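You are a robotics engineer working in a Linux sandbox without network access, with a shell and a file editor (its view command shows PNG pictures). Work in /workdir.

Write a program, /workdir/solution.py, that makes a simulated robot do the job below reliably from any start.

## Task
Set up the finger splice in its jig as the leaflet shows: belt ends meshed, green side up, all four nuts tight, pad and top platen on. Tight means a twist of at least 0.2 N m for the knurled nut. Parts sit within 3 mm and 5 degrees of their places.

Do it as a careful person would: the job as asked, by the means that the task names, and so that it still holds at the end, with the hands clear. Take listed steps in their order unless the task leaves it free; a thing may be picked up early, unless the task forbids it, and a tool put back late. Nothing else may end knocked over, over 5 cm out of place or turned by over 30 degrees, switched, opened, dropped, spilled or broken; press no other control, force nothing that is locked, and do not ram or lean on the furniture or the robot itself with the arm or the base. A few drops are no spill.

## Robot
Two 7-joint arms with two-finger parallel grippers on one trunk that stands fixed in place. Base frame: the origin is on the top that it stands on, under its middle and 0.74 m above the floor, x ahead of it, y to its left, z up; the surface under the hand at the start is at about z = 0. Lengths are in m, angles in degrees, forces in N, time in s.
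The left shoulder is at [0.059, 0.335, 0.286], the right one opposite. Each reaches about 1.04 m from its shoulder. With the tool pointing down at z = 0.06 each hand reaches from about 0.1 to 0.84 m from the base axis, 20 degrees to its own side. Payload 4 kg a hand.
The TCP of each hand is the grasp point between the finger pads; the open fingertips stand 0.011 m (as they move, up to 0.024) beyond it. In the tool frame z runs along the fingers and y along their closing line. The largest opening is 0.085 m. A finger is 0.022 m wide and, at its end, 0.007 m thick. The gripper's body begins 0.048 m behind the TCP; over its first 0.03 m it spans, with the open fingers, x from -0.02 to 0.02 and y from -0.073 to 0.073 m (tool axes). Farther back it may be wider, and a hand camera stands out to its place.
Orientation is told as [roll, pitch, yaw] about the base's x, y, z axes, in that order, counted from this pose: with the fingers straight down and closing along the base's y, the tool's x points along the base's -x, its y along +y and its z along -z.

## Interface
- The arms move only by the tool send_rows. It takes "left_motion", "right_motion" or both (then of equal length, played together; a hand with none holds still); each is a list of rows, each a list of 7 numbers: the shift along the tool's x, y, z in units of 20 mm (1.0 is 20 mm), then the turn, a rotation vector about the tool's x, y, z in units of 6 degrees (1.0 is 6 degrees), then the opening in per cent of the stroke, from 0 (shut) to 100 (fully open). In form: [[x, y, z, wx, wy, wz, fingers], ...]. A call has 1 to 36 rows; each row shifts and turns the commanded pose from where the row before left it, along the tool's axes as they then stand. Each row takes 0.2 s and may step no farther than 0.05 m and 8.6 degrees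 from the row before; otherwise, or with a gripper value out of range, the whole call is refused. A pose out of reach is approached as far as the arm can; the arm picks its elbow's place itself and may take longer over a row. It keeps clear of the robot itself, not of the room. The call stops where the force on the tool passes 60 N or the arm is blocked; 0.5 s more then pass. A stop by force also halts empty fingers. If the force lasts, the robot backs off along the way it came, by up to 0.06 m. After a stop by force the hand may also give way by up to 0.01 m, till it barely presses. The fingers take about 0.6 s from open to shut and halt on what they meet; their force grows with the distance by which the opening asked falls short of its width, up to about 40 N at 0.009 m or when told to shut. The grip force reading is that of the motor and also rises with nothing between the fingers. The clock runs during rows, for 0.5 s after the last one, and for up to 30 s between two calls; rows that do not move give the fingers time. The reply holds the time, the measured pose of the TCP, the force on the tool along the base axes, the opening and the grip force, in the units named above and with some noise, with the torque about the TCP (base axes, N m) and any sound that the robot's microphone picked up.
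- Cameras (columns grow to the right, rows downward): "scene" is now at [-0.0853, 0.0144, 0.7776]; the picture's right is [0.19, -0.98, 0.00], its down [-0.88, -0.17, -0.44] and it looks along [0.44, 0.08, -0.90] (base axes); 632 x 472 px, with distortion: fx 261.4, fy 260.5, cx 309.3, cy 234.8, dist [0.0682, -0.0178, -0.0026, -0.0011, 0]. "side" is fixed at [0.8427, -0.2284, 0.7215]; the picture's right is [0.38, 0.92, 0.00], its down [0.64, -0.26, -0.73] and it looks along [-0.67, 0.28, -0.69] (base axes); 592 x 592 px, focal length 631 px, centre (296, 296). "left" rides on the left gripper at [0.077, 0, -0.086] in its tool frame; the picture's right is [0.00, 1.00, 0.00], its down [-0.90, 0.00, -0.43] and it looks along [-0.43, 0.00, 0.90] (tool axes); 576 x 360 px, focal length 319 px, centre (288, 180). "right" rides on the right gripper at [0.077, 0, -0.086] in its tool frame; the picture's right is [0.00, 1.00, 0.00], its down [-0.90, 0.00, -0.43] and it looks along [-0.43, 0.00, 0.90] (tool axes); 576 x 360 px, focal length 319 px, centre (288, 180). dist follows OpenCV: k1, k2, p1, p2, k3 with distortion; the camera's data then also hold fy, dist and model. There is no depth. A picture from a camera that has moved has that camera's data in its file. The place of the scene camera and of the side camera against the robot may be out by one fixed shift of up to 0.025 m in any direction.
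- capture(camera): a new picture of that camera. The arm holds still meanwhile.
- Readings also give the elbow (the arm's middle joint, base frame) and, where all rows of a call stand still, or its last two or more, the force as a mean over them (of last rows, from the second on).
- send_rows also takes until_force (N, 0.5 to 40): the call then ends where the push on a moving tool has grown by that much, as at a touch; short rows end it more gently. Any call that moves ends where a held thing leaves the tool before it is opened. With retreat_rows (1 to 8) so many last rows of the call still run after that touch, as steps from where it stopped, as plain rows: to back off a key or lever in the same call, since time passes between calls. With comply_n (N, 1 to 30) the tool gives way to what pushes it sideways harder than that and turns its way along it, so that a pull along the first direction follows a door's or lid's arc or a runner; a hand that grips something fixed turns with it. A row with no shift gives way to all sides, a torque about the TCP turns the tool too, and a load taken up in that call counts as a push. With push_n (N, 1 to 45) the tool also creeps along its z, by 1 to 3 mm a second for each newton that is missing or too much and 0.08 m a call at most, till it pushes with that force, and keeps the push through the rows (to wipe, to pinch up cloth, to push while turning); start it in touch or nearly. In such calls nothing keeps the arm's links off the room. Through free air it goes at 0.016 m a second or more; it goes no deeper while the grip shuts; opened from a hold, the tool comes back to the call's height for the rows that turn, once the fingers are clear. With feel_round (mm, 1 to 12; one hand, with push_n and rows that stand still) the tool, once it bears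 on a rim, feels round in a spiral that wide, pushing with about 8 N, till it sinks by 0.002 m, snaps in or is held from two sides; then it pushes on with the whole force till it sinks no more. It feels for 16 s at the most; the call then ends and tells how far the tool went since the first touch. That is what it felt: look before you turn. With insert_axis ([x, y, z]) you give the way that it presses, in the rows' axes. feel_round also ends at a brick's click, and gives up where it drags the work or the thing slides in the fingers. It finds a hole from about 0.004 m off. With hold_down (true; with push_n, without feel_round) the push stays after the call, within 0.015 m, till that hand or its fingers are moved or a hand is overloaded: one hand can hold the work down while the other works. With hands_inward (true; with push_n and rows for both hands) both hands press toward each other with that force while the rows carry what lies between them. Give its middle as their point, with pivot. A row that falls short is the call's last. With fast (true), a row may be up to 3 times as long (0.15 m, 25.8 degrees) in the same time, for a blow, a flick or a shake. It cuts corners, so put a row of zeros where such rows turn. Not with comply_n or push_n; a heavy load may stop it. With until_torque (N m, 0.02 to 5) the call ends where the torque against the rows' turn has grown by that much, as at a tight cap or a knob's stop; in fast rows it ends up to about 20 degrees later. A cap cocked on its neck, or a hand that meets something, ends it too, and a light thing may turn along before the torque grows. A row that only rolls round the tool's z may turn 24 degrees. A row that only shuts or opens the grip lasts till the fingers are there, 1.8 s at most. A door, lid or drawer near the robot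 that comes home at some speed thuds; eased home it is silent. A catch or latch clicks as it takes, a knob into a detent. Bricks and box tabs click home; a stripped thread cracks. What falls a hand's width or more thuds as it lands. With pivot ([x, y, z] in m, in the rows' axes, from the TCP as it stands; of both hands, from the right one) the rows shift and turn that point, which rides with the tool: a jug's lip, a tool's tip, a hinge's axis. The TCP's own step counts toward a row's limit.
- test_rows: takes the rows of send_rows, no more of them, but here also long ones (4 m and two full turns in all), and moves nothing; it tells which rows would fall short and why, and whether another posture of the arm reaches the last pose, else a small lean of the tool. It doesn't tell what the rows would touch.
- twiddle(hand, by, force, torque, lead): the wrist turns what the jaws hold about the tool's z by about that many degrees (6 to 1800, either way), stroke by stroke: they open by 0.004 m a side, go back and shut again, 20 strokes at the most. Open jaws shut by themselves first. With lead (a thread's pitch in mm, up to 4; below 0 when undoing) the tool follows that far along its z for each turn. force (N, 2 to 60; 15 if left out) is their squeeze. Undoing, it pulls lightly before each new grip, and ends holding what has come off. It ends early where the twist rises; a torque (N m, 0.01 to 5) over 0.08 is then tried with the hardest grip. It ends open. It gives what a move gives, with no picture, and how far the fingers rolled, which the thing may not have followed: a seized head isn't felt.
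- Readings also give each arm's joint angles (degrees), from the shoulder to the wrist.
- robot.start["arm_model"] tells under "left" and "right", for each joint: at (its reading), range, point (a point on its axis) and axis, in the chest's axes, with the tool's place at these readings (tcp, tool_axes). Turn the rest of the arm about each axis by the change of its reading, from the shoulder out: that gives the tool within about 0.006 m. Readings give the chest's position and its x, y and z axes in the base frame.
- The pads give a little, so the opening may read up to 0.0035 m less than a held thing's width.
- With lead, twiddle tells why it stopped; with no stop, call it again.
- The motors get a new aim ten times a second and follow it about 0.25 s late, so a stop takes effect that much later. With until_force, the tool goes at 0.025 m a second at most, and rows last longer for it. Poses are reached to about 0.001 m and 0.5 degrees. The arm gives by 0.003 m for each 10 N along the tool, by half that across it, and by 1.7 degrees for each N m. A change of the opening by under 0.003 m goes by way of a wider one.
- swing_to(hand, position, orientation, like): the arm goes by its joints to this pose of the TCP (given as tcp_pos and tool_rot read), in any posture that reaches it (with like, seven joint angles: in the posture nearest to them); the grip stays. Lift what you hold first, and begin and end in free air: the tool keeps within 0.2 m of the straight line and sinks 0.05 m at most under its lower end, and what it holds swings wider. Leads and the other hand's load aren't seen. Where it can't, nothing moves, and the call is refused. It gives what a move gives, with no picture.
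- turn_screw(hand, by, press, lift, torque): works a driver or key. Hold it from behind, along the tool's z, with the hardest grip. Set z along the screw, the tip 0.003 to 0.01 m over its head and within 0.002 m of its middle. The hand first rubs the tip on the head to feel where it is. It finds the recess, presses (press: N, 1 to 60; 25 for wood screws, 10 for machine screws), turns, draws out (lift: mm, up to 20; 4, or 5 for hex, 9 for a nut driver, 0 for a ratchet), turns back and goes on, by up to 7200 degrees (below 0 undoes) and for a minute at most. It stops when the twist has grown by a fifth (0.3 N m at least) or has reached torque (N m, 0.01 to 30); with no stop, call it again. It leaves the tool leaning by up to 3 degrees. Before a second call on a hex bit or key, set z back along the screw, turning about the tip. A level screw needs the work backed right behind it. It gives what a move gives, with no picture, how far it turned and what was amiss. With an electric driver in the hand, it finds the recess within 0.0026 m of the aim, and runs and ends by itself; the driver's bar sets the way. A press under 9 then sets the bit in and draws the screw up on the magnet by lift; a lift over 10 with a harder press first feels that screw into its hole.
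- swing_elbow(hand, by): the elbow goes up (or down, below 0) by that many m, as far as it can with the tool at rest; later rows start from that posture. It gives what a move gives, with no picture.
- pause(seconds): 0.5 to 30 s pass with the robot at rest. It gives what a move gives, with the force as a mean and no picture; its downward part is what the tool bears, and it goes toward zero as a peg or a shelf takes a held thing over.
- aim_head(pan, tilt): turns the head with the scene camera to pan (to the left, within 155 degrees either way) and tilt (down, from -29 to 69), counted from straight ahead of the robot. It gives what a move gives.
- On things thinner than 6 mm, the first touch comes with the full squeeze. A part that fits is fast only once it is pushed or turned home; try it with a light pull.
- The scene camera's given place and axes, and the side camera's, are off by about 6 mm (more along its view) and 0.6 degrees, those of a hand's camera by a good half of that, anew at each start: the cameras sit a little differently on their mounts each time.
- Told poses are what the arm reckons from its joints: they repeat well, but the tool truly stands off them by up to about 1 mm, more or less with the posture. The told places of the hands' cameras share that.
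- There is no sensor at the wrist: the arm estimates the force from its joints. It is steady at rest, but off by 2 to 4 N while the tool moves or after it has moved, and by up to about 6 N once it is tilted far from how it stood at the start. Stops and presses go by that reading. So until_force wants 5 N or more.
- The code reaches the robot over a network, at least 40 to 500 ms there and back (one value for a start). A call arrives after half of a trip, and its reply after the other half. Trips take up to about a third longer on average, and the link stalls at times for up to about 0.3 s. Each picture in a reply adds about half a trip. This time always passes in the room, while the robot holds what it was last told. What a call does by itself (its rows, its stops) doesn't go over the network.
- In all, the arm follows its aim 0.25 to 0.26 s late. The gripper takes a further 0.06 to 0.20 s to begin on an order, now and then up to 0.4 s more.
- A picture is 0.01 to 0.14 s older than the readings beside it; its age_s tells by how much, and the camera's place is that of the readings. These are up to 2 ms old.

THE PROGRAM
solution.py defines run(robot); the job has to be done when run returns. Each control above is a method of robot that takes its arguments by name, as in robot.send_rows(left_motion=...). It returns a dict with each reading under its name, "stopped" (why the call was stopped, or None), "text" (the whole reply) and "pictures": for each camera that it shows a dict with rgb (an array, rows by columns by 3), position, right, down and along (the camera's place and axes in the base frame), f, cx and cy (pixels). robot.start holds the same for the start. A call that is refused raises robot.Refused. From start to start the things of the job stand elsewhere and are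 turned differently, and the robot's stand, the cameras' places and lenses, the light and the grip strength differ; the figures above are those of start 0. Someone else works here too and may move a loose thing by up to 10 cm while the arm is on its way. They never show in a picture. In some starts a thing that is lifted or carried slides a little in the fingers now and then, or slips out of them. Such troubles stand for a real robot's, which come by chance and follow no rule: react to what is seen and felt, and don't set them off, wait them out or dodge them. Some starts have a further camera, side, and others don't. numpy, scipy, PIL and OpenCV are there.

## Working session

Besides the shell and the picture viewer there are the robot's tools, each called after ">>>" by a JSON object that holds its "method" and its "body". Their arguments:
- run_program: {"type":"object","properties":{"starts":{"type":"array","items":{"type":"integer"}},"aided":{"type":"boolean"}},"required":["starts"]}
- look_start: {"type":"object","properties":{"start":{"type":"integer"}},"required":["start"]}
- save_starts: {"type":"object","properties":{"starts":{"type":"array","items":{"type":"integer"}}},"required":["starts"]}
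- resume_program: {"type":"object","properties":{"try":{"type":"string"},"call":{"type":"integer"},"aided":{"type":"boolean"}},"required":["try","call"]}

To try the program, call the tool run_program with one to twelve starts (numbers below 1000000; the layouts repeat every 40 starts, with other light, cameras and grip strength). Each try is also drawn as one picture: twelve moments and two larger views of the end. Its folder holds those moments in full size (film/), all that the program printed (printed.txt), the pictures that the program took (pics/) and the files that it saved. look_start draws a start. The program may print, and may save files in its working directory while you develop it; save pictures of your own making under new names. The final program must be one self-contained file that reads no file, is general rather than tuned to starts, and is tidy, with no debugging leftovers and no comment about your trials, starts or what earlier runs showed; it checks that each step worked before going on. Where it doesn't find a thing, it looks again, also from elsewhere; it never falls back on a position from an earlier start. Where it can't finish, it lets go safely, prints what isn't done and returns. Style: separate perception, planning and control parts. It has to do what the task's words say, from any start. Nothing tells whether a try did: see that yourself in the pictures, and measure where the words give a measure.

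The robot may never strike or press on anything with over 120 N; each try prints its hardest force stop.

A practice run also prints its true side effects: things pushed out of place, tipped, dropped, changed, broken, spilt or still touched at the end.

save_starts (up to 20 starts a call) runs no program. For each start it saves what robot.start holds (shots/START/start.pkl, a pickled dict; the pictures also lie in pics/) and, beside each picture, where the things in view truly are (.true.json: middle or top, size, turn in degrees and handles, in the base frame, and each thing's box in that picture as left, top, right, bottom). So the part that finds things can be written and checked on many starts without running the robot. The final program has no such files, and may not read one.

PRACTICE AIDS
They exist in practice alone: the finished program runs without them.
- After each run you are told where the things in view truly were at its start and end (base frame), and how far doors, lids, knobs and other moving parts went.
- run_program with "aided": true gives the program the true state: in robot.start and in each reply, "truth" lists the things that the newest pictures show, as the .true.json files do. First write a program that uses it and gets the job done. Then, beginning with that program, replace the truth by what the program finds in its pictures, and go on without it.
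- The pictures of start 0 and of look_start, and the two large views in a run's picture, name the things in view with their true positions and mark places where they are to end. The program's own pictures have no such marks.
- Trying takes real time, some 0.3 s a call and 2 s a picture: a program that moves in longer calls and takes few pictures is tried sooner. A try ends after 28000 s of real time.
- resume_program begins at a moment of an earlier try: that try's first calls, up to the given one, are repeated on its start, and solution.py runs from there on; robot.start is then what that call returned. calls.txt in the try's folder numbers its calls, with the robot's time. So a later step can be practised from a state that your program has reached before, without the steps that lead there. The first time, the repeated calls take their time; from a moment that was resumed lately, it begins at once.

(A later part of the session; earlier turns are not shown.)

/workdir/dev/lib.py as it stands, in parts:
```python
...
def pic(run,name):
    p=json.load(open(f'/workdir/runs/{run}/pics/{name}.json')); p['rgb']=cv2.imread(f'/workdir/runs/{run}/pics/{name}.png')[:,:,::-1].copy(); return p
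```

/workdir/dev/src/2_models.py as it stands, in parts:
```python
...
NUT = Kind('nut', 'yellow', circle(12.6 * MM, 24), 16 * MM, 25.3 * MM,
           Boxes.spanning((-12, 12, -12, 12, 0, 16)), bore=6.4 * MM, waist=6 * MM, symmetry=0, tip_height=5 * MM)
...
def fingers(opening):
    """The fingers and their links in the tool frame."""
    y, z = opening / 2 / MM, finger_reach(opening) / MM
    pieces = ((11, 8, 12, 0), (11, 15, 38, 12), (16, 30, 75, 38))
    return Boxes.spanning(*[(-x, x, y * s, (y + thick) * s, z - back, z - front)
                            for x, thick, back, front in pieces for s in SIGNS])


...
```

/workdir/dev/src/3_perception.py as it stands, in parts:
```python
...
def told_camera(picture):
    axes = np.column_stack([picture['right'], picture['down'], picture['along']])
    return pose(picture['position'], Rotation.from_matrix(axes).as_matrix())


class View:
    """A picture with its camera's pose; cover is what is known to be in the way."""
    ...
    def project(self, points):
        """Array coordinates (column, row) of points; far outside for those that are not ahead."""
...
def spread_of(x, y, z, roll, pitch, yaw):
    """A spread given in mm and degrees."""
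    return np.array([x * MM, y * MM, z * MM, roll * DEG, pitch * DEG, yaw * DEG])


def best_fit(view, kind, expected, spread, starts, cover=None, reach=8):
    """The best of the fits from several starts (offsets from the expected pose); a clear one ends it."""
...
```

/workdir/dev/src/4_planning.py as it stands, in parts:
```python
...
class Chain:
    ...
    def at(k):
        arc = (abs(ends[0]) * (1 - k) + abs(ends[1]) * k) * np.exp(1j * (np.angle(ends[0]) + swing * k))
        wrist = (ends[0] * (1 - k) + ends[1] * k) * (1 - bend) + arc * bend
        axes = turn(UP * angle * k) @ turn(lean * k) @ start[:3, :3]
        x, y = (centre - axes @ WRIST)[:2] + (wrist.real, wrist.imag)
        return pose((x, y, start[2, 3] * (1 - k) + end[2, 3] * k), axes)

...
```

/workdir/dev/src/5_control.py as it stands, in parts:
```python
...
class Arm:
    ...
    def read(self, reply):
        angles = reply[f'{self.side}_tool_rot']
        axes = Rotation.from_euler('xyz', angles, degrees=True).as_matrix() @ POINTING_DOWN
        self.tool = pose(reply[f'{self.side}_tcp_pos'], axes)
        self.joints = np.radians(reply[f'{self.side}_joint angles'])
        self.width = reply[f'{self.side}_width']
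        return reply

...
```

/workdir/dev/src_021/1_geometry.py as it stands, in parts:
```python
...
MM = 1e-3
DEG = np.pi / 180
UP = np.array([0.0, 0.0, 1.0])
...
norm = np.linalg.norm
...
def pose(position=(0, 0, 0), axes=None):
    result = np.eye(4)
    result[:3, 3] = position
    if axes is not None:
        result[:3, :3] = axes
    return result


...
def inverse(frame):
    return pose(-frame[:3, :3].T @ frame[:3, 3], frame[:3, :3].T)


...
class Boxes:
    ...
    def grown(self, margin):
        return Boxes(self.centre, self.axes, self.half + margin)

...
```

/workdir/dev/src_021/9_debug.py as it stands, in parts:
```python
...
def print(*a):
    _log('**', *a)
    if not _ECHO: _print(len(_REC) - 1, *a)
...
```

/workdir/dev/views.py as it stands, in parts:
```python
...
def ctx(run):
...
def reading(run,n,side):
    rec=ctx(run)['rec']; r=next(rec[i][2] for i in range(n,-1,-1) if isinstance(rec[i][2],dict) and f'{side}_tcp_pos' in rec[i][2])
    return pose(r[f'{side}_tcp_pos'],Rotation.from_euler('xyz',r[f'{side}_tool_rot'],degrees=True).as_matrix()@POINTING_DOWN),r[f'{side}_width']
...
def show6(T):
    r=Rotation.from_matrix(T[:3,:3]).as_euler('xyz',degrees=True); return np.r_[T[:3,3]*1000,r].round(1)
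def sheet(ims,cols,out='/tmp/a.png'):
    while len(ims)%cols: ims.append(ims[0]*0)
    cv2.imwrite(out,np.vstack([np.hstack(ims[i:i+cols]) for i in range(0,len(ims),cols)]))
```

```bash
cd /workdir/dev; sed -n 1,290p src/3_perception.py
```

```text
# ======================================================================================================
# Perception
# ======================================================================================================

def log_colours(rgb):
    """Per pixel: log of red over green, of blue over green, and of green."""
    logs = np.log(cv2.GaussianBlur(rgb.astype(np.float32), (0, 0), 0.7) + 2)
    return np.dstack([logs[..., 0] - logs[..., 1], logs[..., 2] - logs[..., 1], logs[..., 1]])


def bench_tint(rgb):
    """The commonest bright and warm colour, which is that of the bench top: the camera's white balance."""
    colours = log_colours(rgb)[::2, ::2].reshape(-1, 3)
    red, blue = colours[colours[:, 2] > np.percentile(colours[:, 2], 80) - 0.5, :2].T
    ticks = np.arange(-0.8, 0.8, 0.02)
    counts = np.histogram2d(red, blue, (ticks, ticks), weights=0.1 + ramp(red - blue, 0, 0.2))[0]
    peak = ticks[np.array(np.unravel_index(cv2.GaussianBlur(counts, (0, 0), 1).argmax(), counts.shape))] + 0.01
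    near = (abs(red - peak[0]) < 0.05) & (abs(blue - peak[1]) < 0.05)
    return np.median([red[near], blue[near]], 1)


# How well a pixel fits each colour, from its log colours less those of the bench.
COLOURS = {
    'bench': lambda r, b, l: ramp(abs(r), .12, .08) * ramp(abs(b), .10, .06) * ramp(l, -1, -.8),
    'green': lambda r, b, l: ramp(r, -.45, -.7) * ramp(l, -1.8, -1.4),
    'red': lambda r, b, l: ramp(r, .45, .62) * ramp(b, -.5, -.3),
    'yellow': lambda r, b, l: ramp(b + 1.2 * np.maximum(r, 0), -.2, -.36) * ramp(r, -.25, -.1),
    'brown': lambda r, b, l: (ramp(r, .09, .15) * ramp(r, .55, .42) * ramp(abs(r + b - .07), .17, .11)
                              * ramp(l, -.2, -.35)),
    'wood': lambda r, b, l: ramp(r, .08, .14) * ramp(r, .6, .5) * ramp(abs(r + b + .17), .22, .14),
    'metal': lambda r, b, l: ramp(b, .08, .13) * ramp(l, -.7, -.45) * ramp(r, -.3, -.2),
    'paper': lambda r, b, l: ramp(b, .03, .07) * ramp(l, -.5, -.3) * ramp(r, -.25, -.15),
    'dark': lambda r, b, l: ramp(l, -.55, -.8) * ramp(b, 0, .08) * ramp(r, -.35, -.25),
}


def told_camera(picture):
    axes = np.column_stack([picture['right'], picture['down'], picture['along']])
    return pose(picture['position'], Rotation.from_matrix(axes).as_matrix())


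class View:
    """A picture with its camera's pose; cover is what is known to be in the way."""

    def __init__(self, picture, camera, tint=None, cover=None):
        self.picture = picture
        self.rgb = np.asarray(picture['rgb'])
        self.tint = bench_tint(self.rgb) if tint is None else tint
        self.camera, self.eye = camera, camera[:3, 3]
        self.cover = cover or Boxes()
        self.maps = {}

    @cached_property
    def colours(self):
        colours = log_colours(self.rgb) - np.append(self.tint, 0).astype(np.float32)
        bench = (abs(colours[..., :2]) < 0.04).all(2) & (colours[..., 2] > 4)
        colours[..., 2] -= np.percentile(colours[..., 2][bench], 60) if bench.sum() > 200 else 5.3
        return colours

    def colour(self, name):
        if name not in self.maps:
            self.maps[name] = COLOURS[name](*self.colours.transpose(2, 0, 1)).astype(np.float32)
        return self.maps[name]

    @cached_property
    def greenness(self):
        """The excess of green light, in which a belt's outline shows apart from its shadow and its underside."""
        return 255 * (self.rgb / 255) ** 2.2 @ (-0.8, 1.6, -0.8)

    @property
    def aim(self):
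        """The spot of the bench that the camera points at."""
        ahead = self.camera[:3, 2]
        return (self.eye - ahead * self.eye[2] / min(ahead[2], -0.5)) * (1, 1, 0)

    def project(self, points):
        """Array coordinates (column, row) of points; far outside for those that are not ahead."""
        p = self.picture
        local = (points - self.eye) @ self.camera[:3, :3]
        x, y = np.moveaxis(local[..., :2] / np.maximum(local[..., 2:], 1e-3), -1, 0)
        r2 = x * x + y * y
        ahead = (local[..., 2] > 0.01) & (r2 < 3.5)
        if p.get('dist') is not None:
            k1, k2, p1, p2, k3 = p['dist']
            radial = 1 + r2 * (k1 + r2 * (k2 + r2 * k3))
            x, y = (x * radial + 2 * p1 * x * y + p2 * (r2 + 2 * x * x),
                    y * radial + p1 * (r2 + 2 * y * y) + 2 * p2 * x * y)
        pixels = np.stack([x * p['f'] + p['cx'], y * p.get('fy', p['f']) + p['cy']], -1) - 0.5
        return np.where(ahead[..., None], pixels, -1e4)

    def inside(self, pixels, border=2):
        return ((pixels > border) & (pixels < np.array(self.rgb.shape[1::-1]) - 1 - border)).all(-1)

    def shows(self, points, cover=None):
        """For each point, whether it is in the picture with nothing known before it."""
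        hiding = self.cover + cover if cover else self.cover
        return self.inside(self.project(points)) & ~hiding.hide(self.eye, points)

    def sample(self, name, points):
        pixels = np.rint(self.project(points)).astype(int)
        inside = self.inside(pixels, 0)
        return self.colour(name)[pixels[..., 1] * inside, pixels[..., 0] * inside] * inside

    def at_height(self, points, z):
        """Where the lines of sight through points meet the level plane at z."""
        return self.eye + (points - self.eye) * (self.eye[2] - z) / (self.eye[2] - points[..., 2:])

    def pixel_size(self, point):
        return norm(point - self.eye) / self.picture['f']


class TopView:
    """A view laid out as a map of the level plane at height z; what shows the cover counts as not seen."""

    def __init__(self, view, centre, half, z, step, cover=None):
        self.view, self.step = view, step
        ticks = np.arange(-half, half, step)
        x, y = np.meshgrid(centre[0] + ticks, centre[1] + ticks)
        self.points = np.dstack([x, y, np.full_like(x, z)])
        self.pixels = view.project(self.points).astype(np.float32)
        sparse = view.at_height(self.points[::2, ::2], 0)
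        seen = view.shows(sparse.reshape(-1, 3), cover).reshape(sparse.shape[:2])
        self.seen = np.kron(seen, np.ones((2, 2)))[:len(x), :len(x)].astype(np.float32)

    def colour(self, name):
        return cv2.remap(self.view.colour(name), self.pixels, None, cv2.INTER_LINEAR) * self.seen

    def stencil(self, polygons, yaw, radius, grow=0.0):
        """Polygons, turned and grown, as a filter kernel."""
        half = int(radius / self.step) + 1
        fine = np.zeros((3 * (2 * half + 1),) * 2, np.uint8)
        scale = 3 * turn(UP * yaw)[:2, :2].T / self.step
        for polygon in polygons:
            corners = np.rint(polygon @ scale + 3 * half + 1).astype(np.int32)
            cv2.fillPoly(fine, [corners], 255)
            if grow:
                cv2.polylines(fine, [corners], True, 255, max(1, round(6 * grow / self.step)))
        return cv2.resize(fine, (2 * half + 1,) * 2, interpolation=cv2.INTER_AREA).astype(np.float32) / 255

    def contrast(self, layer, polygons, yaw, radius, window=np.s_[:, :]):
        """At each place, by how much the layer is stronger under a shape than round it. Also gives that ring."""
        body, inner, outer = (self.stencil(polygons, yaw, radius, grow * MM) for grow in (0, 3, 10))
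        return self.mean_under(layer, body, window) - self.mean_under(layer, outer - inner, window), outer - inner

    def mean_under(self, layer, kernel, window=np.s_[:, :]):
        """The layer's mean under the kernel at each place; what is not seen counts as nothing in part."""
        total, seen = (cv2.filter2D(image[window], -1, kernel, borderType=cv2.BORDER_CONSTANT)
                       for image in (layer, self.seen))
        return total / np.maximum(seen, 0.75 * kernel.sum())


def best_place(top, score_at, yaws, window=np.s_[:, :]):
    """Score, point and yaw of the best match, where score_at(yaw) is a map over the window."""
    best = (-1.0, None, 0.0)
    for yaw in yaws:
        scores = score_at(yaw)
        index = np.unravel_index(scores.argmax(), scores.shape)
        if scores[index] > best[0]:
            best = (float(scores[index]), top.points[window][index], yaw)
    return best


def find_jig(view, centre, half):
    """Rough pose of the empty jig: a dark plate with two bright beds, bench all round. None if not seen."""
    def search(centre, half, step, yaws):
        top = TopView(view, centre, half + 0.18, 15 * MM, step)
        layers = [top.colour(name) for name in ('dark', 'metal', 'bench')]

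        def score_at(yaw):
            plate = top.stencil([rectangle(300, 110)], yaw, 0.18)
            beds = top.stencil([rectangle(52, 90) + (78 * MM * s, 0) for s in SIGNS], yaw, 0.18)
            around = top.stencil([rectangle(300, 110)], yaw, 0.18, 15 * MM) - plate
            return np.prod([top.mean_under(*pair) for pair in zip(layers, (plate - beds, beds, around))], 0)
        return best_place(top, score_at, yaws)

    score, point, yaw = search(centre, half, 5 * MM, np.arange(0, 180, 5) * DEG)
    score, point, yaw = search(point, 10 * MM, 1.5 * MM, yaw + np.arange(-4, 5) * DEG)
    return level_pose(*point[:2], 0, yaw) if score > 0.25 else None


def find_leaflet(view, jig):
    """Pose of the leaflet, which faces one long side of the jig. None if not seen."""
    def border(margin):
        k = np.linspace(0, 1, 12)
        low, high, side = margin, 0.297 - margin, 0.21 - margin
        up, across = low + (high - low) * k, side * (2 * k - 1)
        edges = ((up, 0 * k + side), (up, 0 * k - side), (0 * k + low, across), (0 * k + high, across))
        return apply(SHEET, np.vstack([np.column_stack([x, y, 0 * k]) for x, y in edges]))

    def best(frames, margin):
        frames = np.array(frames)
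        inner, outer = (view.sample('paper', border(m) @ frames[:, :3, :3].transpose(0, 2, 1)
                                    + frames[:, None, :3, 3]).mean(1) for m in (margin, -margin))
        return (inner - outer).max(), frames[(inner - outer).argmax()]

    places = itertools.product(np.arange(.08, .42, .015), np.arange(-.3, .31, .02), np.arange(-35, 36, 5) * DEG)
    places = [level_pose(x, y, 0, yaw) for x, y, yaw in places]
    score, found = max((best(jig @ level_pose(0, 0, 0, s * np.pi / 2) @ places, 14 * MM) for s in SIGNS),
                       key=lambda result: result[0])
    steps = np.arange(-5, 6)
    nudges = [level_pose(4 * MM * x, 4 * MM * y, 0, yaw * DEG) for x, y, yaw in itertools.product(*[steps] * 3)]
    score, found = best(found @ nudges, 6 * MM)
    return found if score > 0.3 else None


def has_knob(view, frame):
    knob = apply(frame, np.column_stack([circle(6 * MM, 8), np.full(8, 33 * MM)]))
    return view.sample('dark', knob).mean() > 0.5


def find_parts(view, centre, half, cover, kinds=KINDS, floor=None):
    """Rough poses of the loose parts that lie around centre, matched by colour and outline.

    Parts are taken to lie on the bench or on their stands, with bench around them, unless floor gives
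    another height to look at.
    """
    step = np.clip(view.pixel_size(np.append(centre[:2], 0)) * 1.5, 1.5 * MM, 2.5 * MM)
    top = TopView(view, centre, half, (floor or 0) + 10 * MM, step, cover)
    bench = np.minimum(top.colour('bench') + top.colour('wood'), 1)
    layers = {colour: top.colour(colour) for colour in {kind.colour for kind in kinds}}
    found = []
    for kind in kinds:
        layer = layers[kind.colour]
        area = cv2.contourArea((kind.outline / step).astype(np.float32))
        radius = norm(kind.outline, axis=1).max() + 12 * MM
        pad = int(radius / step) + 2
        blobs = cv2.connectedComponentsWithStats((layer > 0.5).astype(np.uint8))[2][1:]
        for left, upper, width, height, size in blobs:
            if not 0.35 * area < size < 3 * area + (60 * MM / step) ** 2:
                continue
            window = np.s_[max(0, upper - pad):upper + height + pad, max(0, left - pad):left + width + pad]

            def score_at(yaw):
                score, ring = top.contrast(layer, [kind.outline], yaw, radius, window)
                return score if floor else score * ramp(top.mean_under(bench, ring, window), 0.1, 0.35)

            while (layer[window] > 0.5).sum() > 0.35 * area:
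                yaws = np.arange(0, 360 / kind.symmetry, 6) * DEG if kind.symmetry else [0.0]
                score, point, yaw = best_place(top, score_at, yaws, window)
                if score < 0.58 - 1.4 * view.pixel_size(point) / np.ptp(kind.outline[:, 0]):
                    break
                if kind.symmetry:
                    score, point, yaw = best_place(top, score_at, yaw + np.arange(-4, 5, 2) * DEG, window)
                foot = floor or kind.stand
                x, y, _ = view.at_height(point, foot + kind.middle[2])
                frame = level_pose(x, y, foot, yaw)
                local = apply(inverse(level_pose(*point, yaw)), top.points[window])[..., :2]
                layer[window][(abs(local) < abs(kind.outline).max(0) + 4 * MM).all(-1)] = 0
                if kind is not TOP_PLATEN or has_knob(view, frame):
                    found.append(Part(kind, frame, 4 * view.pixel_size(point)))
    return found


def find_patches(view, kind, cover):
    """Rough places for a flat part that may lie any way: the large patches of its colour."""
    top = TopView(view, view.aim, 0.22, 20 * MM, 2.5 * MM, cover)
    mask = (top.colour(kind.colour) > 0.5).astype(np.uint8)
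    count, labels = cv2.connectedComponents(cv2.morphologyEx(mask, cv2.MORPH_OPEN, np.ones((2, 2))))
    patches = sorted((top.points[labels == k] for k in range(1, count)), key=len, reverse=True)
    area = cv2.contourArea((kind.outline / top.step).astype(np.float32))
    return [Part(kind, pose(patch.mean(0)), 3 * MM) for patch in patches[:3] if 0.1 * area < len(patch) < 2 * area]


def tumbled_poses(view, part, cover):
    """The poses, tilted in any way, in which a flat part's silhouette best matches the picture near its place."""
    kind, middle = part.kind, part.middle
    radius = 1.3 * norm(kind.outline, axis=1).max() + 12 * MM
    top = TopView(view, middle, 1.3 * radius, middle[2], 3 * MM, cover)
    layer = top.colour(kind.colour)

    def match(angles):
        frame = pose(middle, Rotation.from_euler('xyz', angles, degrees=True).as_matrix()) @ pose(-kind.middle)
        faces = [(view.at_height(apply(frame, face), middle[2]) - middle)[:, :2] for face in kind.faces]
        if apply(inverse(frame), view.eye)[2] < 0:
            return 0.0, angles, frame
        score, point, _ = best_place(top, lambda yaw: top.contrast(layer, faces, yaw, radius)[0], [0.0])
        return score, angles, shifted(frame, point - middle)

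    def best(all_angles, count):
        return sorted(map(match, all_angles), key=lambda result: -result[0])[:count]

    turns = itertools.product((0, 30, -30, 55, -55, 85, -85), (0, 30, -30), range(0, 360 // kind.symmetry, 12))
    nudges = np.array(list(itertools.product((0, 10, -10), (0, 12, -12), (0, 4, -4))))
    results = [best(angles + nudges, 1)[0] for _, angles, _ in best(turns, 12)]
    least = max(0.4, 0.8 * max(score for score, _, _ in results))
    return [frame for score, _, frame in results if score > least]


def bare_bench(view, points, cover):
    """For each point, whether the view shows bare bench there."""
```

```bash
cd /workdir/dev; grep -n "NUT\b\|FIRST_TURN\|THREAD_START\|BAR_TOP" src/2_models.py src/4_planning.py | head -40; sed -n 1,104p src/4_planning.py; cat edit.py
```

```text
src/2_models.py:65:NUT = Kind('nut', 'yellow', circle(12.6 * MM, 24), 16 * MM, 25.3 * MM,
src/2_models.py:73:KINDS = (LOWER_PLATEN, BELT, BAR, NUT, PAD, TOP_PLATEN)
src/2_models.py:77:NUT_LEANING, NUT_ON_SIDE, NUT_ON_HEAD = (replace(NUT, tip=tip * DEG, symmetry=int(tip < 180), waist=0.0,
src/2_models.py:79:NUTS = (NUT, NUT_LEANING, NUT_ON_SIDE, NUT_ON_HEAD)
src/2_models.py:100:PIN_TOP, STUD_TOP, BAR_TOP, STOP_TOP, CHANNEL_TOP = np.array([49, 41, 35, 27, 24]) * MM
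src/2_models.py:102:THREAD_START = 39.5 * MM            # a nut's foot when it rests on a stud's chamfer
src/2_models.py:104:FIRST_TURN = 285 * DEG
src/2_models.py:181:            *[Seat(NUT, level_pose(78 * MM * s, 35 * MM * t, BAR_TOP, 0), STUD_TOP)
src/4_planning.py:175:    middle = apply(nut_at_rest(kind), NUT.height / 2 * UP)
src/4_planning.py:177:                 grip.cost + 4 + 0.1 * height, span=NUT.height)
src/4_planning.py:237:    return [] if kind.tip or part.askew else leaning_grips(kind, kind.grip_places, 0 if kind is NUT else 40)
src/4_planning.py:247:    if part.askew and kind is not NUT:
# ======================================================================================================
# Planning
# ======================================================================================================

CARRY_HEIGHT = 70 * MM              # of a part's foot; clears all that lies on the bench or in the jig
RELEASE_PLAY = 4 * MM


class Chain:
    """An arm's joints, and the way in which they follow a path of the tool."""

    def __init__(self, model, chest):
        self.zero, self.limits = np.radians(model['at']), np.radians(model['range'])
        self.points = apply(chest, model['point'])
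        axes = np.array(model['axis']) @ chest[:3, :3].T
        self.axes = axes / norm(axes, axis=1)[:, None]
        self.tool = chest @ pose(model['tcp'], np.transpose(model['tool_axes']))
        self.shoulder = np.append(self.points[0, :2], self.points[1, 2])
        self.column = Boxes.post(*self.shoulder[:2], 47 * MM, self.shoulder[2] + 50 * MM)
        aside = level_pose(*self.shoulder[:2], 0, np.sign(self.shoulder[1]) * 65 * DEG)
        self.parked = aside @ level_pose(0.45, 0, 0.33, np.pi) @ pose(axes=POINTING_DOWN)
        upper, lower = norm(np.diff(self.points[[1, 3, 5]], axis=0), axis=1)
        bends = np.array([self.limits[3, 1] - 1 * DEG, 14 * DEG])
        self.near, self.far = np.sqrt(upper ** 2 + lower ** 2 + 2 * upper * lower * np.cos(bends))

    def forward(self, joints):
        """The tool's pose, and each joint's point and axis."""
        spin, shift, points, axes = np.eye(3), np.zeros(3), [], []
        for point, axis, angle in zip(self.points, self.axes, joints - self.zero):
            points.append(spin @ point + shift)
            axes.append(spin @ axis)
            spin = spin @ turn(axis * angle)
            shift = points[-1] - spin @ point
        return pose(shift, spin) @ self.tool, np.array(points), np.array(axes)

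    def follow(self, joints, path):
        """The joint angles along a path, by the least joint motion; None if they leave their good range."""
        margins = np.array([4, 4, 55, 0.5, 55, 3, 6]) * DEG
        low = np.minimum(self.limits[:, 0] + margins, joints - 0.2 * DEG)
        high = np.maximum(self.limits[:, 1] - margins, joints + 0.2 * DEG)
        trail = []
        for target in path:
            for _ in range(2):
                tool, points, axes = self.forward(joints)
                error = np.append(target[:3, 3] - tool[:3, 3], turn_vector(target[:3, :3] @ tool[:3, :3].T))
                rates = np.hstack([np.cross(axes, tool[:3, 3] - points), axes])
                step = rates @ np.linalg.solve(rates.T @ rates + 1e-6 * np.eye(6), error)
                joints = joints + step
            if abs(step).max() > 0.1 or (joints < low).any() or (joints > high).any():
                return None
            trail.append(joints)
        return trail

    def links(self, joints):
        shoulder, elbow, wrist = self.forward(joints)[1][[1, 3, 5]]
        return Boxes.rod(shoulder, elbow, 0.048) + Boxes.rod(elbow, wrist, 0.045)

    def strain(self, *tools):
        """A cost that grows toward the ends of the arm's reach, and is infinite beyond them."""
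        spans = [norm(apply(tool, WRIST) - self.shoulder) for tool in tools]
        spare = min(min(spans) - self.near, self.far - max(spans))
        return 0.8 * max(0.0, 1 - spare / 0.04) if spare > 0 else np.inf

    def raised(self, tool, height):
        """A tool pose lifted to a height, and drawn in as far as it must be to stay in reach."""
        tool = shifted(tool, UP * max(0.0, height - tool[2, 3]))
        *outward, rise = apply(tool, WRIST) - self.shoulder
        share = min(1.0, np.sqrt((self.far - 0.04) ** 2 - rise ** 2) / norm(outward))
        return shifted(tool, np.append(outward, 0) * (share - 1))

    def azimuth(self, tool):
        x, y, _ = apply(tool, WRIST) - self.shoulder
        return np.arctan2(y, x)

    def twist(self, tool):
        """How far the hand is turned from the middle of its range, where its camera is on the outside."""
        return wrapped(yaw_of(tool) - self.azimuth(tool))

    def upright(self, point, twist):
        """The pose of the tool pointing down at a point, with that twist."""
        tool = pose(point, POINTING_DOWN)
        return pose(point, turn(UP * (twist - self.twist(tool))) @ POINTING_DOWN)


def sweep(start, end, centre, angle, bend):
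    """Poses from start to end that turn by angle about the vertical.

    The wrist goes straight with bend 0, and on an arc round centre with bend 1.
    """
    ends = [complex(*(apply(frame, WRIST) - centre)[:2]) for frame in (start, end)]
    swing = np.angle(ends[1] / ends[0])
    lean = turn_vector(turn(-UP * angle) @ end[:3, :3] @ start[:3, :3].T)

    def at(k):
        arc = (abs(ends[0]) * (1 - k) + abs(ends[1]) * k) * np.exp(1j * (np.angle(ends[0]) + swing * k))
        wrist = (ends[0] * (1 - k) + ends[1] * k) * (1 - bend) + arc * bend
        axes = turn(UP * angle * k) @ turn(lean * k) @ start[:3, :3]
        x, y = (centre - axes @ WRIST)[:2] + (wrist.real, wrist.imag)
        return pose((x, y, start[2, 3] * (1 - k) + end[2, 3] * k), axes)

    speed = 6 * norm(np.diff([at(k)[:3, 3] for k in np.linspace(0, 1, 7)], axis=0), axis=1).max()
    count = int(max(speed / (42 * MM), np.hypot(angle, norm(lean)) / (7.5 * DEG))) + 1
    return [at(k) for k in np.arange(1, count + 1) / count]

def sub(f,a,b):
    f='/workdir/dev/src/'+[n for n in __import__('os').listdir('/workdir/dev/src') if n.startswith(str(f))][0]
    s=open(f).read(); assert s.count(a)==1,(f,s.count(a),a); open(f,'w').write(s.replace(a,b))
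def between(f,a,b,new):
    """replaces from a (included) up to b (left out)"""
    f='/workdir/dev/src/'+[n for n in __import__('os').listdir('/workdir/dev/src') if n.startswith(str(f))][0]
    s=open(f).read(); assert s.count(a)==1,(f,s.count(a),a); i=s.index(a); j=s.index(b,i) if b else len(s); open(f,'w').write(s[:i]+new+s[j:])
```

```bash
cd /workdir/dev; grep -n "^def \|^class " src/3_perception.py | sed -n 14,60p; sed -n 60,80p src/2_models.py; cat > t_knurl.py <<'E'
from views import *
import re
def cases(run, base, stud):
    c=ctx(base); told=inverse(reading(base,0,'right')[0])@told_camera(c['rec'][0][2]['pictures']['right'])
    out=[]
    for f in sorted(glob.glob(f'/workdir/runs/{run}/pics/*_right.png')):
        p=pic(run,os.path.basename(f)[:-4]); tool=told_camera(p)@inverse(told)
        v=View(p,tool@c['mount']['right'],c['tint']['right'],fingers(.037).grown(2*MM).at(tool))
        fit=best_fit(v,NUT,pose((*stud,.036)),spread_of(.5,.5,3,.1,.1,1),[pose(),pose(3*MM*UP)],reach=10)
        out.append((os.path.basename(f),v,fit,tool))
    return out
if __name__=='__main__':
    A=cases('028_start11','022_start11',(.355,-.042)); B=cases('029_start36','022_start36',(.355,.208))
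    print(len(A),len(B)); print(open('/workdir/runs/028_start11/printed.txt').read()[:260])
    ims=[]
    for n,v,fit,tool in (A[2],A[3],A[8],B[2],B[3],B[4]):
        th=np.arange(0,360,.3)*DEG; r=np.arange(10,15,.04)*MM
        P=fit.pose[:3,3]+np.dstack([np.outer(r,np.cos(th)),np.outer(r,np.sin(th)),np.full((len(r),len(th)),16*MM)])
        ims.append(cv2.remap(v.rgb[:,:,::-1],v.project(P).astype(np.float32),None,cv2.INTER_CUBIC)); print(n,show6(fit.pose),fit.share)
    sheet(ims,1)
E
python3 - < t_knurl.py
```

```text
294:def edge_points(outline, z_of, spacing):
312:def flat_edges(kind, eye):
327:def nut_edges(eye):
349:def part_edges(kind):
361:def jig_edges(eye):
372:def measure_edges(view, frame, rows, colour, reach):
402:class Fit:
420:def fit_edges(view, edges, expected, spread, cover=None, start=None, reach=8):
453:def spread_of(x, y, z, roll, pitch, yaw):
458:def best_fit(view, kind, expected, spread, starts, cover=None, reach=8):
472:def fit_jig(view, expected, cover=None, reach=8):
476:def fit_level(view, part, cover, ground, floors):
498:def fit_leaning(view, kind, starts, cover, ground, sure):
516:def fit_lying(view, part, cover, ground, floors=(), tumbled=False):
536:def fit_held(view, kind, expected):
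551:def lies_true(view, seat, jig, cover):
561:def calibrate(told_mount, sightings):
582:class World:
            stand=14 * MM, tip_height=-0.7 * MM, grip_places=(25 * MM,),
            spare_places=(0.0, 15 * MM, -20 * MM, -40 * MM, -60 * MM))
BAR = Kind('clamp bar', 'yellow', rectangle(96, 20), 10 * MM, 20 * MM,
           Boxes.spanning((-48, 48, -10, 10, 0, 10)), (-35 * MM, 35 * MM),
           grip_places=(0.0, 10 * MM, -10 * MM, 20 * MM, -20 * MM, 34 * MM, -34 * MM))
NUT = Kind('nut', 'yellow', circle(12.6 * MM, 24), 16 * MM, 25.3 * MM,
           Boxes.spanning((-12, 12, -12, 12, 0, 16)), bore=6.4 * MM, waist=6 * MM, symmetry=0, tip_height=5 * MM)
PAD = Kind('pad', 'red', rectangle(86, 56), 5 * MM, 56 * MM, Boxes.spanning((-43, 43, -28, 28, 0, 5)),
           (-32 * MM, 32 * MM), stand=12 * MM, tip_height=0.4 * MM, grip_places=PLATE_GRIPS, squeeze=0.5)
TOP_PLATEN = Kind('top platen', 'metal', rectangle(86, 56), 12 * MM, 56 * MM,
                  Boxes.spanning((-43, 43, -28, 28, 0, 12)) + KNOB, (-32 * MM, 32 * MM), sides_alike=False,
                  grip_places=PLATE_GRIPS)
KNOB_HEAD = replace(TOP_PLATEN, width=24 * MM, symmetry=0, tip_height=25 * MM)
KINDS = (LOWER_PLATEN, BELT, BAR, NUT, PAD, TOP_PLATEN)

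# A nut that has fallen may rest on its hub and rim, on its side or on its head.
NUT_HUB, NUT_HEAD = np.array([(7, 0, 6), (12.5, 6, 16)]) * MM       # radius, from z, to z
NUT_LEANING, NUT_ON_SIDE, NUT_ON_HEAD = (replace(NUT, tip=tip * DEG, symmetry=int(tip < 180), waist=0.0,
                                                 height=height * MM) for tip, height in ((46, 25), (90, 25), (180, 16)))
NUTS = (NUT, NUT_LEANING, NUT_ON_SIDE, NUT_ON_HEAD)

22 32
-93.0 [79.3, 43.0, 51.8, 113.3, -45.9, 46.6, -172.2]
{'by': 320, 'force': 15, 'torque': 0.08, 'lead': 1.0} 504 [0.3552, -0.0415, 0.0641] -139.7 ['fingers rolled: 320.0', 'strokes: 3'] -53.0
8 2 {} 510 Mz shut 0.17 turned 0.07 later 0.02 open 0.01 tool 49.2 41.
273_right.png [355.5 -42.3  35.6   0.    0.    0. ] 0.9166666666666666
278_right.png [355.2 -42.3  35.9   0.    0.    0. ] 0.8958333333333334
304_right.png [355.  -42.   36.3   0.    0.    0. ] 0.9166666666666666
303_right.png [354.8 208.   34.5   0.   -0.   -0. ] 0.9375
309_right.png [355.  208.1  34.7  -0.   -0.    0. ] 0.8958333333333334
316_right.png [355.  208.1  34.8  -0.    0.   -0. ] 0.8125
```

View /tmp/a.png

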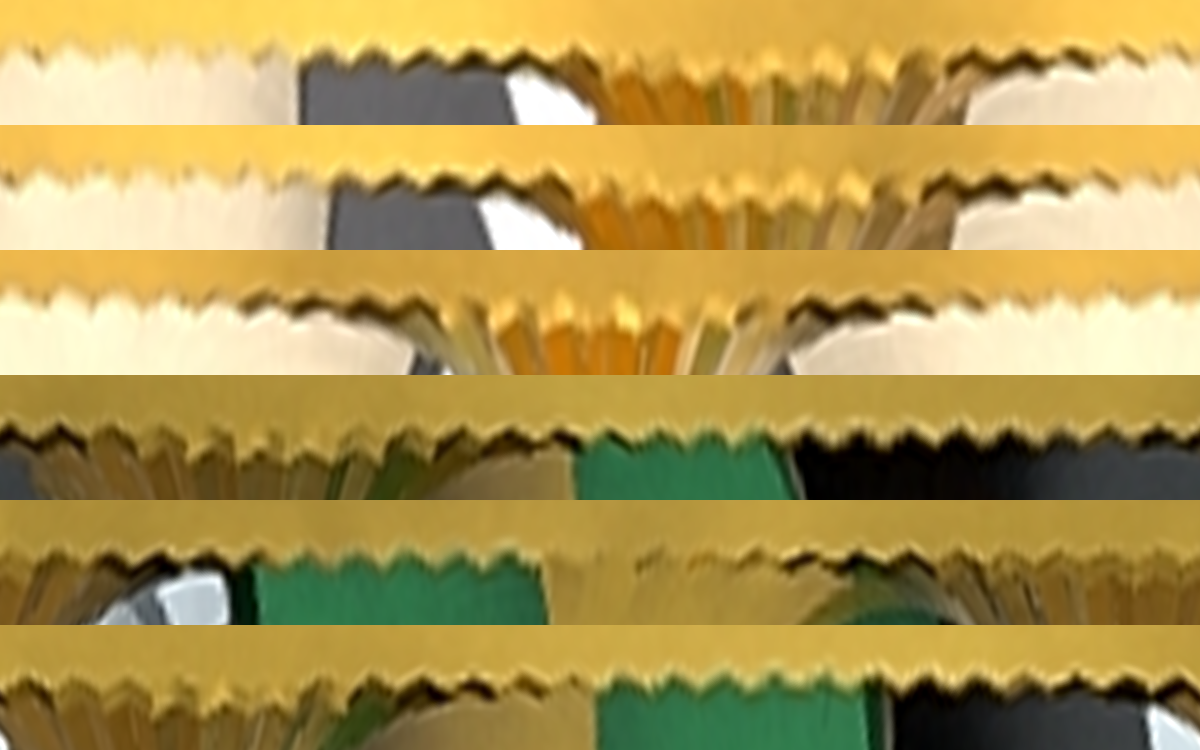

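```bash
cd /workdir/dev; sed -n 327,348p src/3_perception.py; cat > t_knurl2.py <<'E'
from t_knurl import *
def knurl(view, nut, n=24, r0=11.9, r1=12.9, sat=40):
    angles = np.arange(0, 360, 1.5) * DEG
    def ring(radius):
        rim = np.column_stack([np.cos(angles), np.sin(angles), 0 * angles]) * radius * MM + nut[:3, 3] + NUT.height * UP
        return cv2.remap(view.rgb.astype(np.float32), view.project(rim)[None].astype(np.float32), None, cv2.INTER_LINEAR)[0]
    face = (ring(10) + ring(10.5) + ring(11)) / 3
    s = np.mean([np.tanh(norm(ring(r) - face, axis=1) / sat) for r in np.linspace(r0, r1, 6)], 0)
    return (s * np.exp(1j * n * angles)).mean()
A=cases('028_start11','022_start11',(.355,-.042)); B=cases('029_start36','022_start36',(.355,.208))
ta=[-93,-53]+[float(x) for x in re.findall(r'NUT (-?[\d.]+)',open('/workdir/runs/028_start11/printed.txt').read())]
tb=[-17,-57]+[float(x) for x in re.findall(r'NUT (-?[\d.]+)',open('/workdir/runs/029_start36/printed.txt').read())]
print(len(ta),len(tb))
print({n:round(np.mean([abs(knurl(v,f.pose,n)) for _,v,f,_ in A+B]),3) for n in range(20,29)})
for C,t in((A,ta[-len(A):]),(B,tb[-len(B):])):
  for k in (dict(),dict(sat=80),dict(sat=25),dict(r0=11.6,r1=13.2)):
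    z=np.array([knurl(v,f.pose,**k) for _,v,f,_ in C]); d=z*np.exp(-24j*np.array(t)*DEG); d=np.angle(d/d.mean())/24/DEG
    print(k,'amp',abs(z).min().round(3),abs(z).mean().round(3),'err',d.std().round(2),d.round(1))
E
python3 - < t_knurl2.py
```

```text
def nut_edges(eye):
    """A nut's outline, and the rim of its bore where that faces the eye."""
    outward = np.column_stack([circle(1, 24), np.zeros(24)])
    around = np.cross(UP, outward)
    groups = []
    for (radius, low, high), other in itertools.permutations((NUT_HUB, NUT_HEAD)):
        facing = outward @ eye > radius
        rows = [np.hstack([radius * outward + z * UP, outward + end * UP, around])[facing != (end * (eye[2] - z) > 0)]
                for z, end in ((low, -1), (high, 1))]
        if norm(eye[:2]) > 0.7 * abs(eye[2]):
            angles = np.arctan2(eye[1], eye[0]) + np.arccos(radius / norm(eye[:2])) * np.array(SIGNS)
            rows += [(radius * np.cos(a), radius * np.sin(a), z, np.cos(a), np.sin(a), 0, *UP)
                     for a in angles for z in np.arange(low + 2 * MM, high - 1 * MM, 2 * MM)]
        rows = np.vstack(rows)
        other = Boxes.post(0, 0, other[0], other[2] - other[1]).at(pose(other[1] * UP))
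        groups.append(rows[~other.hide(eye, 2 * rows[:, :3] - eye)])
    for z, end, bore in ((0, -1, 7.2 * MM), (NUT.height, 1, NUT.bore)):
        if end * (eye[2] - z) > 0.4 * norm(eye[:2]):
            groups.append(np.hstack([bore / 2 * outward + z * UP, -outward, around]))
    return np.vstack(groups)


21 31
{20: np.float64(0.012), 21: np.float64(0.016), 22: np.float64(0.013), 23: np.float64(0.009), 24: np.float64(0.044), 25: np.float64(0.017), 26: np.float64(0.011), 27: np.float64(0.011), 28: np.float64(0.007)}Traceback (most recent call last):
  File "<stdin>", line 17, in <module>
ValueError: operands could not be broadcast together with shapes (22,) (21,) 
```

```bash
cd /workdir/dev; sed -i 's/for C,t in((A,ta\[-len(A):\]),(B,tb\[-len(B):\])):/for C,t in((A[1:],ta),(B[1:],tb)):/' t_knurl2.py; python3 - < t_knurl2.py; ls /workdir/runs/028_start11/pics/*png | xargs -n1 basename | tr '\n' ' '
```

```text
21 31
{20: np.float64(0.012), 21: np.float64(0.016), 22: np.float64(0.013), 23: np.float64(0.009), 24: np.float64(0.044), 25: np.float64(0.017), 26: np.float64(0.011), 27: np.float64(0.011), 28: np.float64(0.007)}
{} amp 0.024 0.035 err 0.43 [ 0.4 -0.6 -0.2 -0.5 -0.2  0.4 -0.3  0.4  0.1 -0.2 -0.2  0.4  0.4 -0.2  0.5 -0.4  0.5 -0.3  0.3  0.7 -0.9]
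{'sat': 80} amp 0.036 0.043 err 0.27 [ 0.3 -0.4 -0.1 -0.4 -0.2  0.4 -0.1  0.2  0.1 -0.3 -0.2  0.3  0.3 -0.2  0.4 -0.2  0.2 -0.1  0.1  0.3 -0.6]
{'sat': 25} amp 0.015 0.026 err 0.57 [ 0.4 -0.9 -0.2 -0.6 -0.3  0.4 -0.4  0.4  0.  -0.1 -0.   0.6  0.6 -0.3  0.7 -0.6  0.6 -0.5  0.4  1.  -1.2]
{'r0': 11.6, 'r1': 13.2} amp 0.028 0.034 err 0.33 [ 0.4 -0.4 -0.1 -0.4 -0.1  0.2 -0.3  0.3  0.  -0.4 -0.1  0.3  0.4 -0.1  0.4 -0.4  0.3 -0.   0.1  0.4 -0.7]
{} amp 0.042 0.051 err 0.46 [-0.3  0.2 -1.   0.9 -0.2  0.3  0.2 -0.2  0.7 -0.2  0.5 -0.3  0.  -0.3  0.5 -0.1 -1.  -0.3 -0.1  0.5  0.1 -0.5  0.1  0.3  0.3 -0.   0.8 -0.8 -0.1 -0.3  0.2]
{'sat': 80} amp 0.048 0.056 err 0.43 [-0.2  0.1 -1.   0.8 -0.1  0.3  0.2 -0.2  0.6 -0.2  0.4 -0.4  0.2 -0.4  0.6 -0.  -0.9 -0.2 -0.   0.5  0.2 -0.5  0.1  0.1  0.3 -0.1  0.8 -0.7 -0.1 -0.4  0. ]
{'sat': 25} amp 0.032 0.041 err 0.48 [-0.3  0.2 -1.   1.  -0.3  0.2  0.2 -0.3  0.7 -0.2  0.5 -0.2 -0.1 -0.3  0.5 -0.2 -1.1 -0.3 -0.1  0.7  0.  -0.5  0.1  0.4  0.3  0.   0.8 -0.8 -0.1 -0.3  0.2]
{'r0': 11.6, 'r1': 13.2} amp 0.036 0.042 err 0.44 [-0.3  0.1 -0.9  0.9 -0.2  0.3  0.2 -0.3  0.6 -0.2  0.5 -0.3  0.1 -0.3  0.5 -0.2 -1.1 -0.3 -0.   0.5  0.1 -0.4  0.1  0.2  0.3 -0.   0.7 -0.8 -0.1 -0.3  0.1]
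269_right.png 270_right.png 273_right.png 278_right.png 283_right.png 288_right.png 293_right.png 299_right.png 304_right.png 309_right.png 314_right.png 319_right.png 324_right.png 330_right.png 335_right.png 341_right.png 346_right.png 353_right.png 358_right.png 364_right.png 369_right.png 376_right.png 
```

```bash
cd /workdir/dev; sed -n '/^class Space/,/^class Plan\b/p' src/4_planning.py | head -130; sed -n '/^class World/,/    def note/p' src/3_perception.py; sed -n '/^def lies_true/,/^def calibrate/p' src/3_perception.py; sed -n 96,108p src/2_models.py
```

```text
class Space:
    """The room in which one arm moves, while the other is parked."""

    def __init__(self, world, arm, other, slack):
        self.world, self.arm, self.chain = world, arm, arm.chain
        far_arm = other.chain
        self.leaflet = world.leaflet_solid.grown(4 * MM - slack)
        robot = (TRUNK + self.chain.column + far_arm.column + gripper(FULL_OPENING).at(far_arm.parked)
                 + Boxes.rod(far_arm.shoulder + 0.1 * UP, apply(far_arm.parked, WRIST), 0.05))
        upright = self.leaflet + robot.grown(4 * MM - slack)
        built = world.built.grown(-1 * MM - slack / 4) + BENCH.grown(-3 * MM - slack)
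        self.solid = upright + built
        self.wide = upright.grown(14 * MM) + built

    def trail(self, joints, path, body, solid):
        """The joint angles at the end of a path, or None if the arm cannot go it with that body."""
        if body.at(*path).touch(solid):
            return None
        trail = self.chain.follow(joints, path)
        if trail is None or sum(map(self.chain.links, trail[::-3]), Boxes()).touch(self.leaflet):
            return None
        return trail[-1]

    def detours(self, start, end):
        """Yields the poses to pass between start and end: none, above them, or beside one of them."""
        yield []
        for height in (0.2, 0.36):
            yield [self.chain.raised(frame, height) for frame in (start, end) if frame[2, 3] < height]
        sides = [shifted(frame, (x, y, 0.05)) for frame in (start, end) for x, y in circle(0.16, 8)]
        sides.sort(key=lambda side: gap(start, side)[0] + gap(side, end)[0])
        yield from ([side] for side in sides if self.chain.strain(side) < 0.5)

    def routes(self, joints, start, end, body):
        """Yields legs from start to end, the plainest first, with the joint angles at their end."""
        chain = self.chain
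        solid = self.solid if body.at(start, end).touch(self.wide) else self.wide
        for stops, bend, other_way in itertools.product(self.detours(start, end), (1, 0), (False, True)):
            legs = []
            for first, last in zip([start] + stops, stops + [end]):
                angle = wrapped(yaw_of(last) - yaw_of(first))
                if abs(angle) > 20 * DEG:
                    angle = (chain.twist(last) - chain.twist(first)
                             + wrapped(chain.azimuth(last) - chain.azimuth(first)))
                    angle -= other_way * np.copysign(2 * np.pi, angle)
                legs.append(sweep(first, last, chain.shoulder, angle, bend))
            reached = self.trail(joints, sum(legs, []), body, solid)
            if reached is not None:
                yield legs, reached

    def route(self, end):
        """Legs that take the arm, with what it holds, to a tool pose; None if there are none."""
        return next(self.routes(self.arm.joints, self.arm.tool, end, self.arm.body), (None,))[0]

    def dip_cost(self, hand, tool, hover):
        """What it costs to lower the hand from hover to tool; infinite if it does not fit there."""
        cost = self.chain.strain(tool, hover)
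        if np.isinf(cost):
            return cost
        hand = hand.at(tool, hover)
        if hand.touch(self.wide):
            cost += np.inf if hand.touch(self.solid) else 0.7
        return cost + 0.05 * self.chain.twist(tool) ** 2

    def grasp(self, part, grip):
        """The cost of taking a part with a grip, and the grip, narrower where that is needed."""
        tool, hover = part.pose @ grip.hold, above(part.pose) @ grip.hold
        cost = self.dip_cost(grip.hand, tool, hover)
        if np.isinf(cost):
            return cost, grip
        distance, angle = gap(self.arm.tool, hover)
        cost += distance + 0.03 * angle + 0.3 * (part.blur > 0) + 0.3 * self.arm.parked
        if part.blur:
            return cost + grip.cost, grip
        others = self.world.loose_solid(but=part, exact=True).grown(1 * MM)
        options = [(np.inf if option.hand.at(tool).touch(others) else
                    option.cost + 4 * self.world.clutter(part, tool, option.opening), option)
                   for option in (grip, replace(grip, play=2.5 * MM, cost=grip.cost + 0.5))]
        extra, grip = min(options, key=lambda option: option[0])
        return cost + extra, grip

    def placing_cost(self, grip, goal):
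        return self.dip_cost(replace(grip, play=RELEASE_PLAY).hand, goal @ grip.hold, above(goal) @ grip.hold)

    def carry(self, joints, start, grip, goals):
        """Goal, legs and way down for a part held at the tool pose start; None if there is no way."""
        body = gripper(grip.width) + grip.load
        costs = [self.placing_cost(grip, goal) + np.dot(gap(start, goal @ grip.hold), (1, 0.1)) for goal in goals]
        for goal in [goals[k] for k in np.argsort(costs)[:3] if np.isfinite(costs[k])]:
            hover = above(goal) @ grip.hold
            down = line(hover, goal @ grip.hold)
            for legs, reached in itertools.islice(self.routes(joints, start, hover, body), 2):
                if self.chain.follow(reached, down + line(down[-1], hover)):
                    return goal, legs, down
        return None


class Planner:
    """Chooses arm, grip and route."""

    def __init__(self, world, arms):
        self.world, self.arms = world, arms
        self.failures = []          # tool poses at which a grasp went wrong

    def space(self, arm, slack=0.0):
        """The arm's room. What was planned with none has some slack left when it comes to be done."""
        return Space(self.world, arm, next(other for other in self.arms if other is not arm), slack)

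    def choices(self, arms, parts, grips, goals):
        """The cheapest ways to take one of the parts, as (space, part, grip)."""
        choices = []
        for space, part in itertools.product(map(self.space, arms), parts):
            for grip in grips(part):
                cost, grip = space.grasp(part, grip)
                if np.isfinite(cost):
                    cost += min(space.placing_cost(grip.placing, goal) for goal in goals[::1 + len(goals) // 12])
                    cost += 2 * sum(max(np.divide(gap(part.pose @ grip.hold, failure), (6 * MM, 20 * DEG))) < 1
                                    for failure in self.failures)
                    choices.append((cost, space, part, grip))
        choices.sort(key=lambda choice: choice[0])
        return [choice[1:] for choice in choices[:30] if np.isfinite(choice[0])]

    def plans(self, arms, parts, grips, goals, seated):
        """Yields plans that take one of the parts to one of the goals, the best first."""
        for space, part, grip in self.choices(arms, parts, grips, goals) if goals else ():
            arm, hover = space.arm, above(part.pose) @ grip.hold
            dip = line(hover, part.pose @ grip.hold) + line(part.pose @ grip.hold, hover)
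            body = gripper(max(grip.opening, arm.width))
            for legs, joints in itertools.islice(space.routes(arm.joints, arm.tool, hover, body), 2):
                lifted = arm.chain.follow(joints, dip)
                carry = lifted and space.carry(lifted[-1], hover, grip.placing, goals)
class World:
    """What is known of the things on the bench."""

    def __init__(self):
        self.jig = None
        self.leaflet = None
        self.seats = jig_seats()
        self.parts = []
        self.close_view = None      # the latest view that gave exact poses
        self.mislaid = None         # the kind of part that may have fallen on the jig

    def next_seat(self):
        return next((seat for seat in self.seats if not seat.done), None)

    def mate(self, seat):
        """The seat of the other nut on the same bar."""
        return next(other for other in self.seats if other.kind is NUT and other is not seat
                    and np.isclose(other.pose[0, 3], seat.pose[0, 3]))

    def seated(self, colour=None):
        return sum((seat.kind.solid.at(self.jig @ seat.pose) for seat in self.seats
                    if seat.filled and colour in (None, seat.kind.colour)), Boxes())

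    @property
    def built(self):
        """The jig with the parts that sit in it."""
        return Boxes() if self.jig is None else JIG.at(self.jig) + self.seated()

    @property
    def leaflet_solid(self):
        return Boxes() if self.leaflet is None else LEAFLET.at(self.leaflet)

    @property
    def fixtures(self):
        return self.built + self.leaflet_solid

    def over_jig(self, frame, margin=0.0):
        return (abs((inverse(self.jig) @ frame)[:2, 3]) < JIG_BASE.half[0, :2] + margin).all()

    def loose(self, kind):
        return [part for part in self.parts if part.kind.name == kind.name]

    def missing(self, kind):
        """Whether fewer parts of a kind are known than are still needed."""
        return len(self.loose(kind)) < sum(seat.kind is kind and not seat.filled for seat in self.seats)

    def next_parts(self, kind):
        """The parts of a kind to choose from: one that is in the way on the jig comes first."""
        parts = self.loose(kind)
        built = self.built.grown(2 * MM)
        return [part for part in parts if self.over_jig(part.pose) or part.solid.touch(built)] or parts

    def loose_solid(self, but=None, exact=False):
        return sum((part.solid for part in self.parts if part is not but and not (exact and part.blur)), Boxes())

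    def clutter(self, part, tool, opening):
        """The share of the ground under the open fingertips that is seen not to be bare bench."""
        if part.blur or part.pose[2, 3] > 3 * MM:
            return 0.0
        tips = apply(tool, [(x * MM, side * (opening / 2 + y * MM), finger_reach(opening))
                            for x in (-11, 0, 11) for y in (1, 5, 9) for side in SIGNS]) * (1, 1, 0)
        view = self.close_view
        return np.mean(view.shows(tips, part.solid.grown(1 * MM)) & (view.sample('bench', tips) < 0.3))

    def exact(self, view, part, others):
        """A part with its exact pose, if a view from close by shows it; else None."""
        kind = part.kind
        tumbled = self.mislaid is not None and self.mislaid.name == kind.name
        ground = (BENCH + (JIG_BASE + JIG_BEDS).at(self.jig)).grown(-3 * MM)
        if not self.over_jig(part.pose, 20 * MM):
            return fit_lying(view, part, others + self.fixtures, ground, (), tumbled)
        cover = others + JIG_POSTS.at(self.jig) + self.seated(kind.colour).grown(0.5 * MM).in_front(view.eye)
        return fit_lying(view, part, cover, ground, JIG_LEVELS, tumbled)

    def strays(self, view, found):
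        """The mislaid parts that a view from close by shows on the jig, or tumbled, besides those found."""
        kind, centre = self.mislaid, self.jig[:3, 3]
        if kind is None or view.pixel_size(view.aim) > 1.1 * MM:
            return []
        known = sum((part.solid for part in found if not part.blur or part.kind.name != kind.name), Boxes())
        cover = known.grown(2 * MM) + self.seated(kind.colour).grown(1 * MM) + self.leaflet_solid
        if kind.colour == 'metal':
            cover += (JIG_BEDS + JIG_FITTINGS).at(self.jig).grown(1 * MM)
        if kind is NUT:
            rough = [part for part in find_parts(view, centre, 0.22, cover, [kind], 18 * MM)
                     if self.over_jig(part.pose, 20 * MM)]
        else:
            rough = find_patches(view, kind, cover)
        exact = next(filter(None, (self.exact(view, part, known) for part in rough)), None)
        return [exact] if exact else [replace(part, blur=6 * MM) for part in rough if self.over_jig(part.pose, 20 * MM)]

    def note(self, view, centre, half):
def lies_true(view, seat, jig, cover):
    """Whether a view shows a part lying flat and straight in its seat."""
    place, play = jig @ seat.pose, 0.7 if seat.kind.holes else 2
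    fit = best_fit(view, seat.kind, place, spread_of(play, play, 3, 1, 3, 2), [pose()],
                   cover + JIG_POSTS.at(jig).grown(1.5 * MM), 5)
    offset = inverse(place) @ fit.pose
    rise = (seat.kind.outline @ offset[2, :2]).max() + offset[2, 3]
    return fit.good and (abs(offset[:2, 3]) < (2.7 * MM, 1.6 * MM)).all() and rise < 3 * MM


def calibrate(told_mount, sightings):
JIG_FITTINGS = JIG_POSTS + Boxes.spanning(
    *[(52 * s, 104 * s, 20.6 * t, 27 * t, 20, 24) for s in SIGNS for t in SIGNS],       # channel walls
    *[(142.3 * s, 150 * s, -12, 12, 10, 27) for s in SIGNS])                            # end stops
JIG = JIG_BASE + JIG_BEDS + JIG_FITTINGS
PIN_TOP, STUD_TOP, BAR_TOP, STOP_TOP, CHANNEL_TOP = np.array([49, 41, 35, 27, 24]) * MM
JIG_LEVELS = tuple(np.array([10, 20, 25, 35]) * MM)     # on which a part that falls may come to lie
THREAD_START = 39.5 * MM            # a nut's foot when it rests on a stud's chamfer
PITCH = 1 * MM
FIRST_TURN = 285 * DEG

BENCH = Boxes.spanning((-1000, 2000, -2000, 2000, -200, 0))

# The leaflet's frame lies under the middle of its lower edge; the sheet leans back along x.
```

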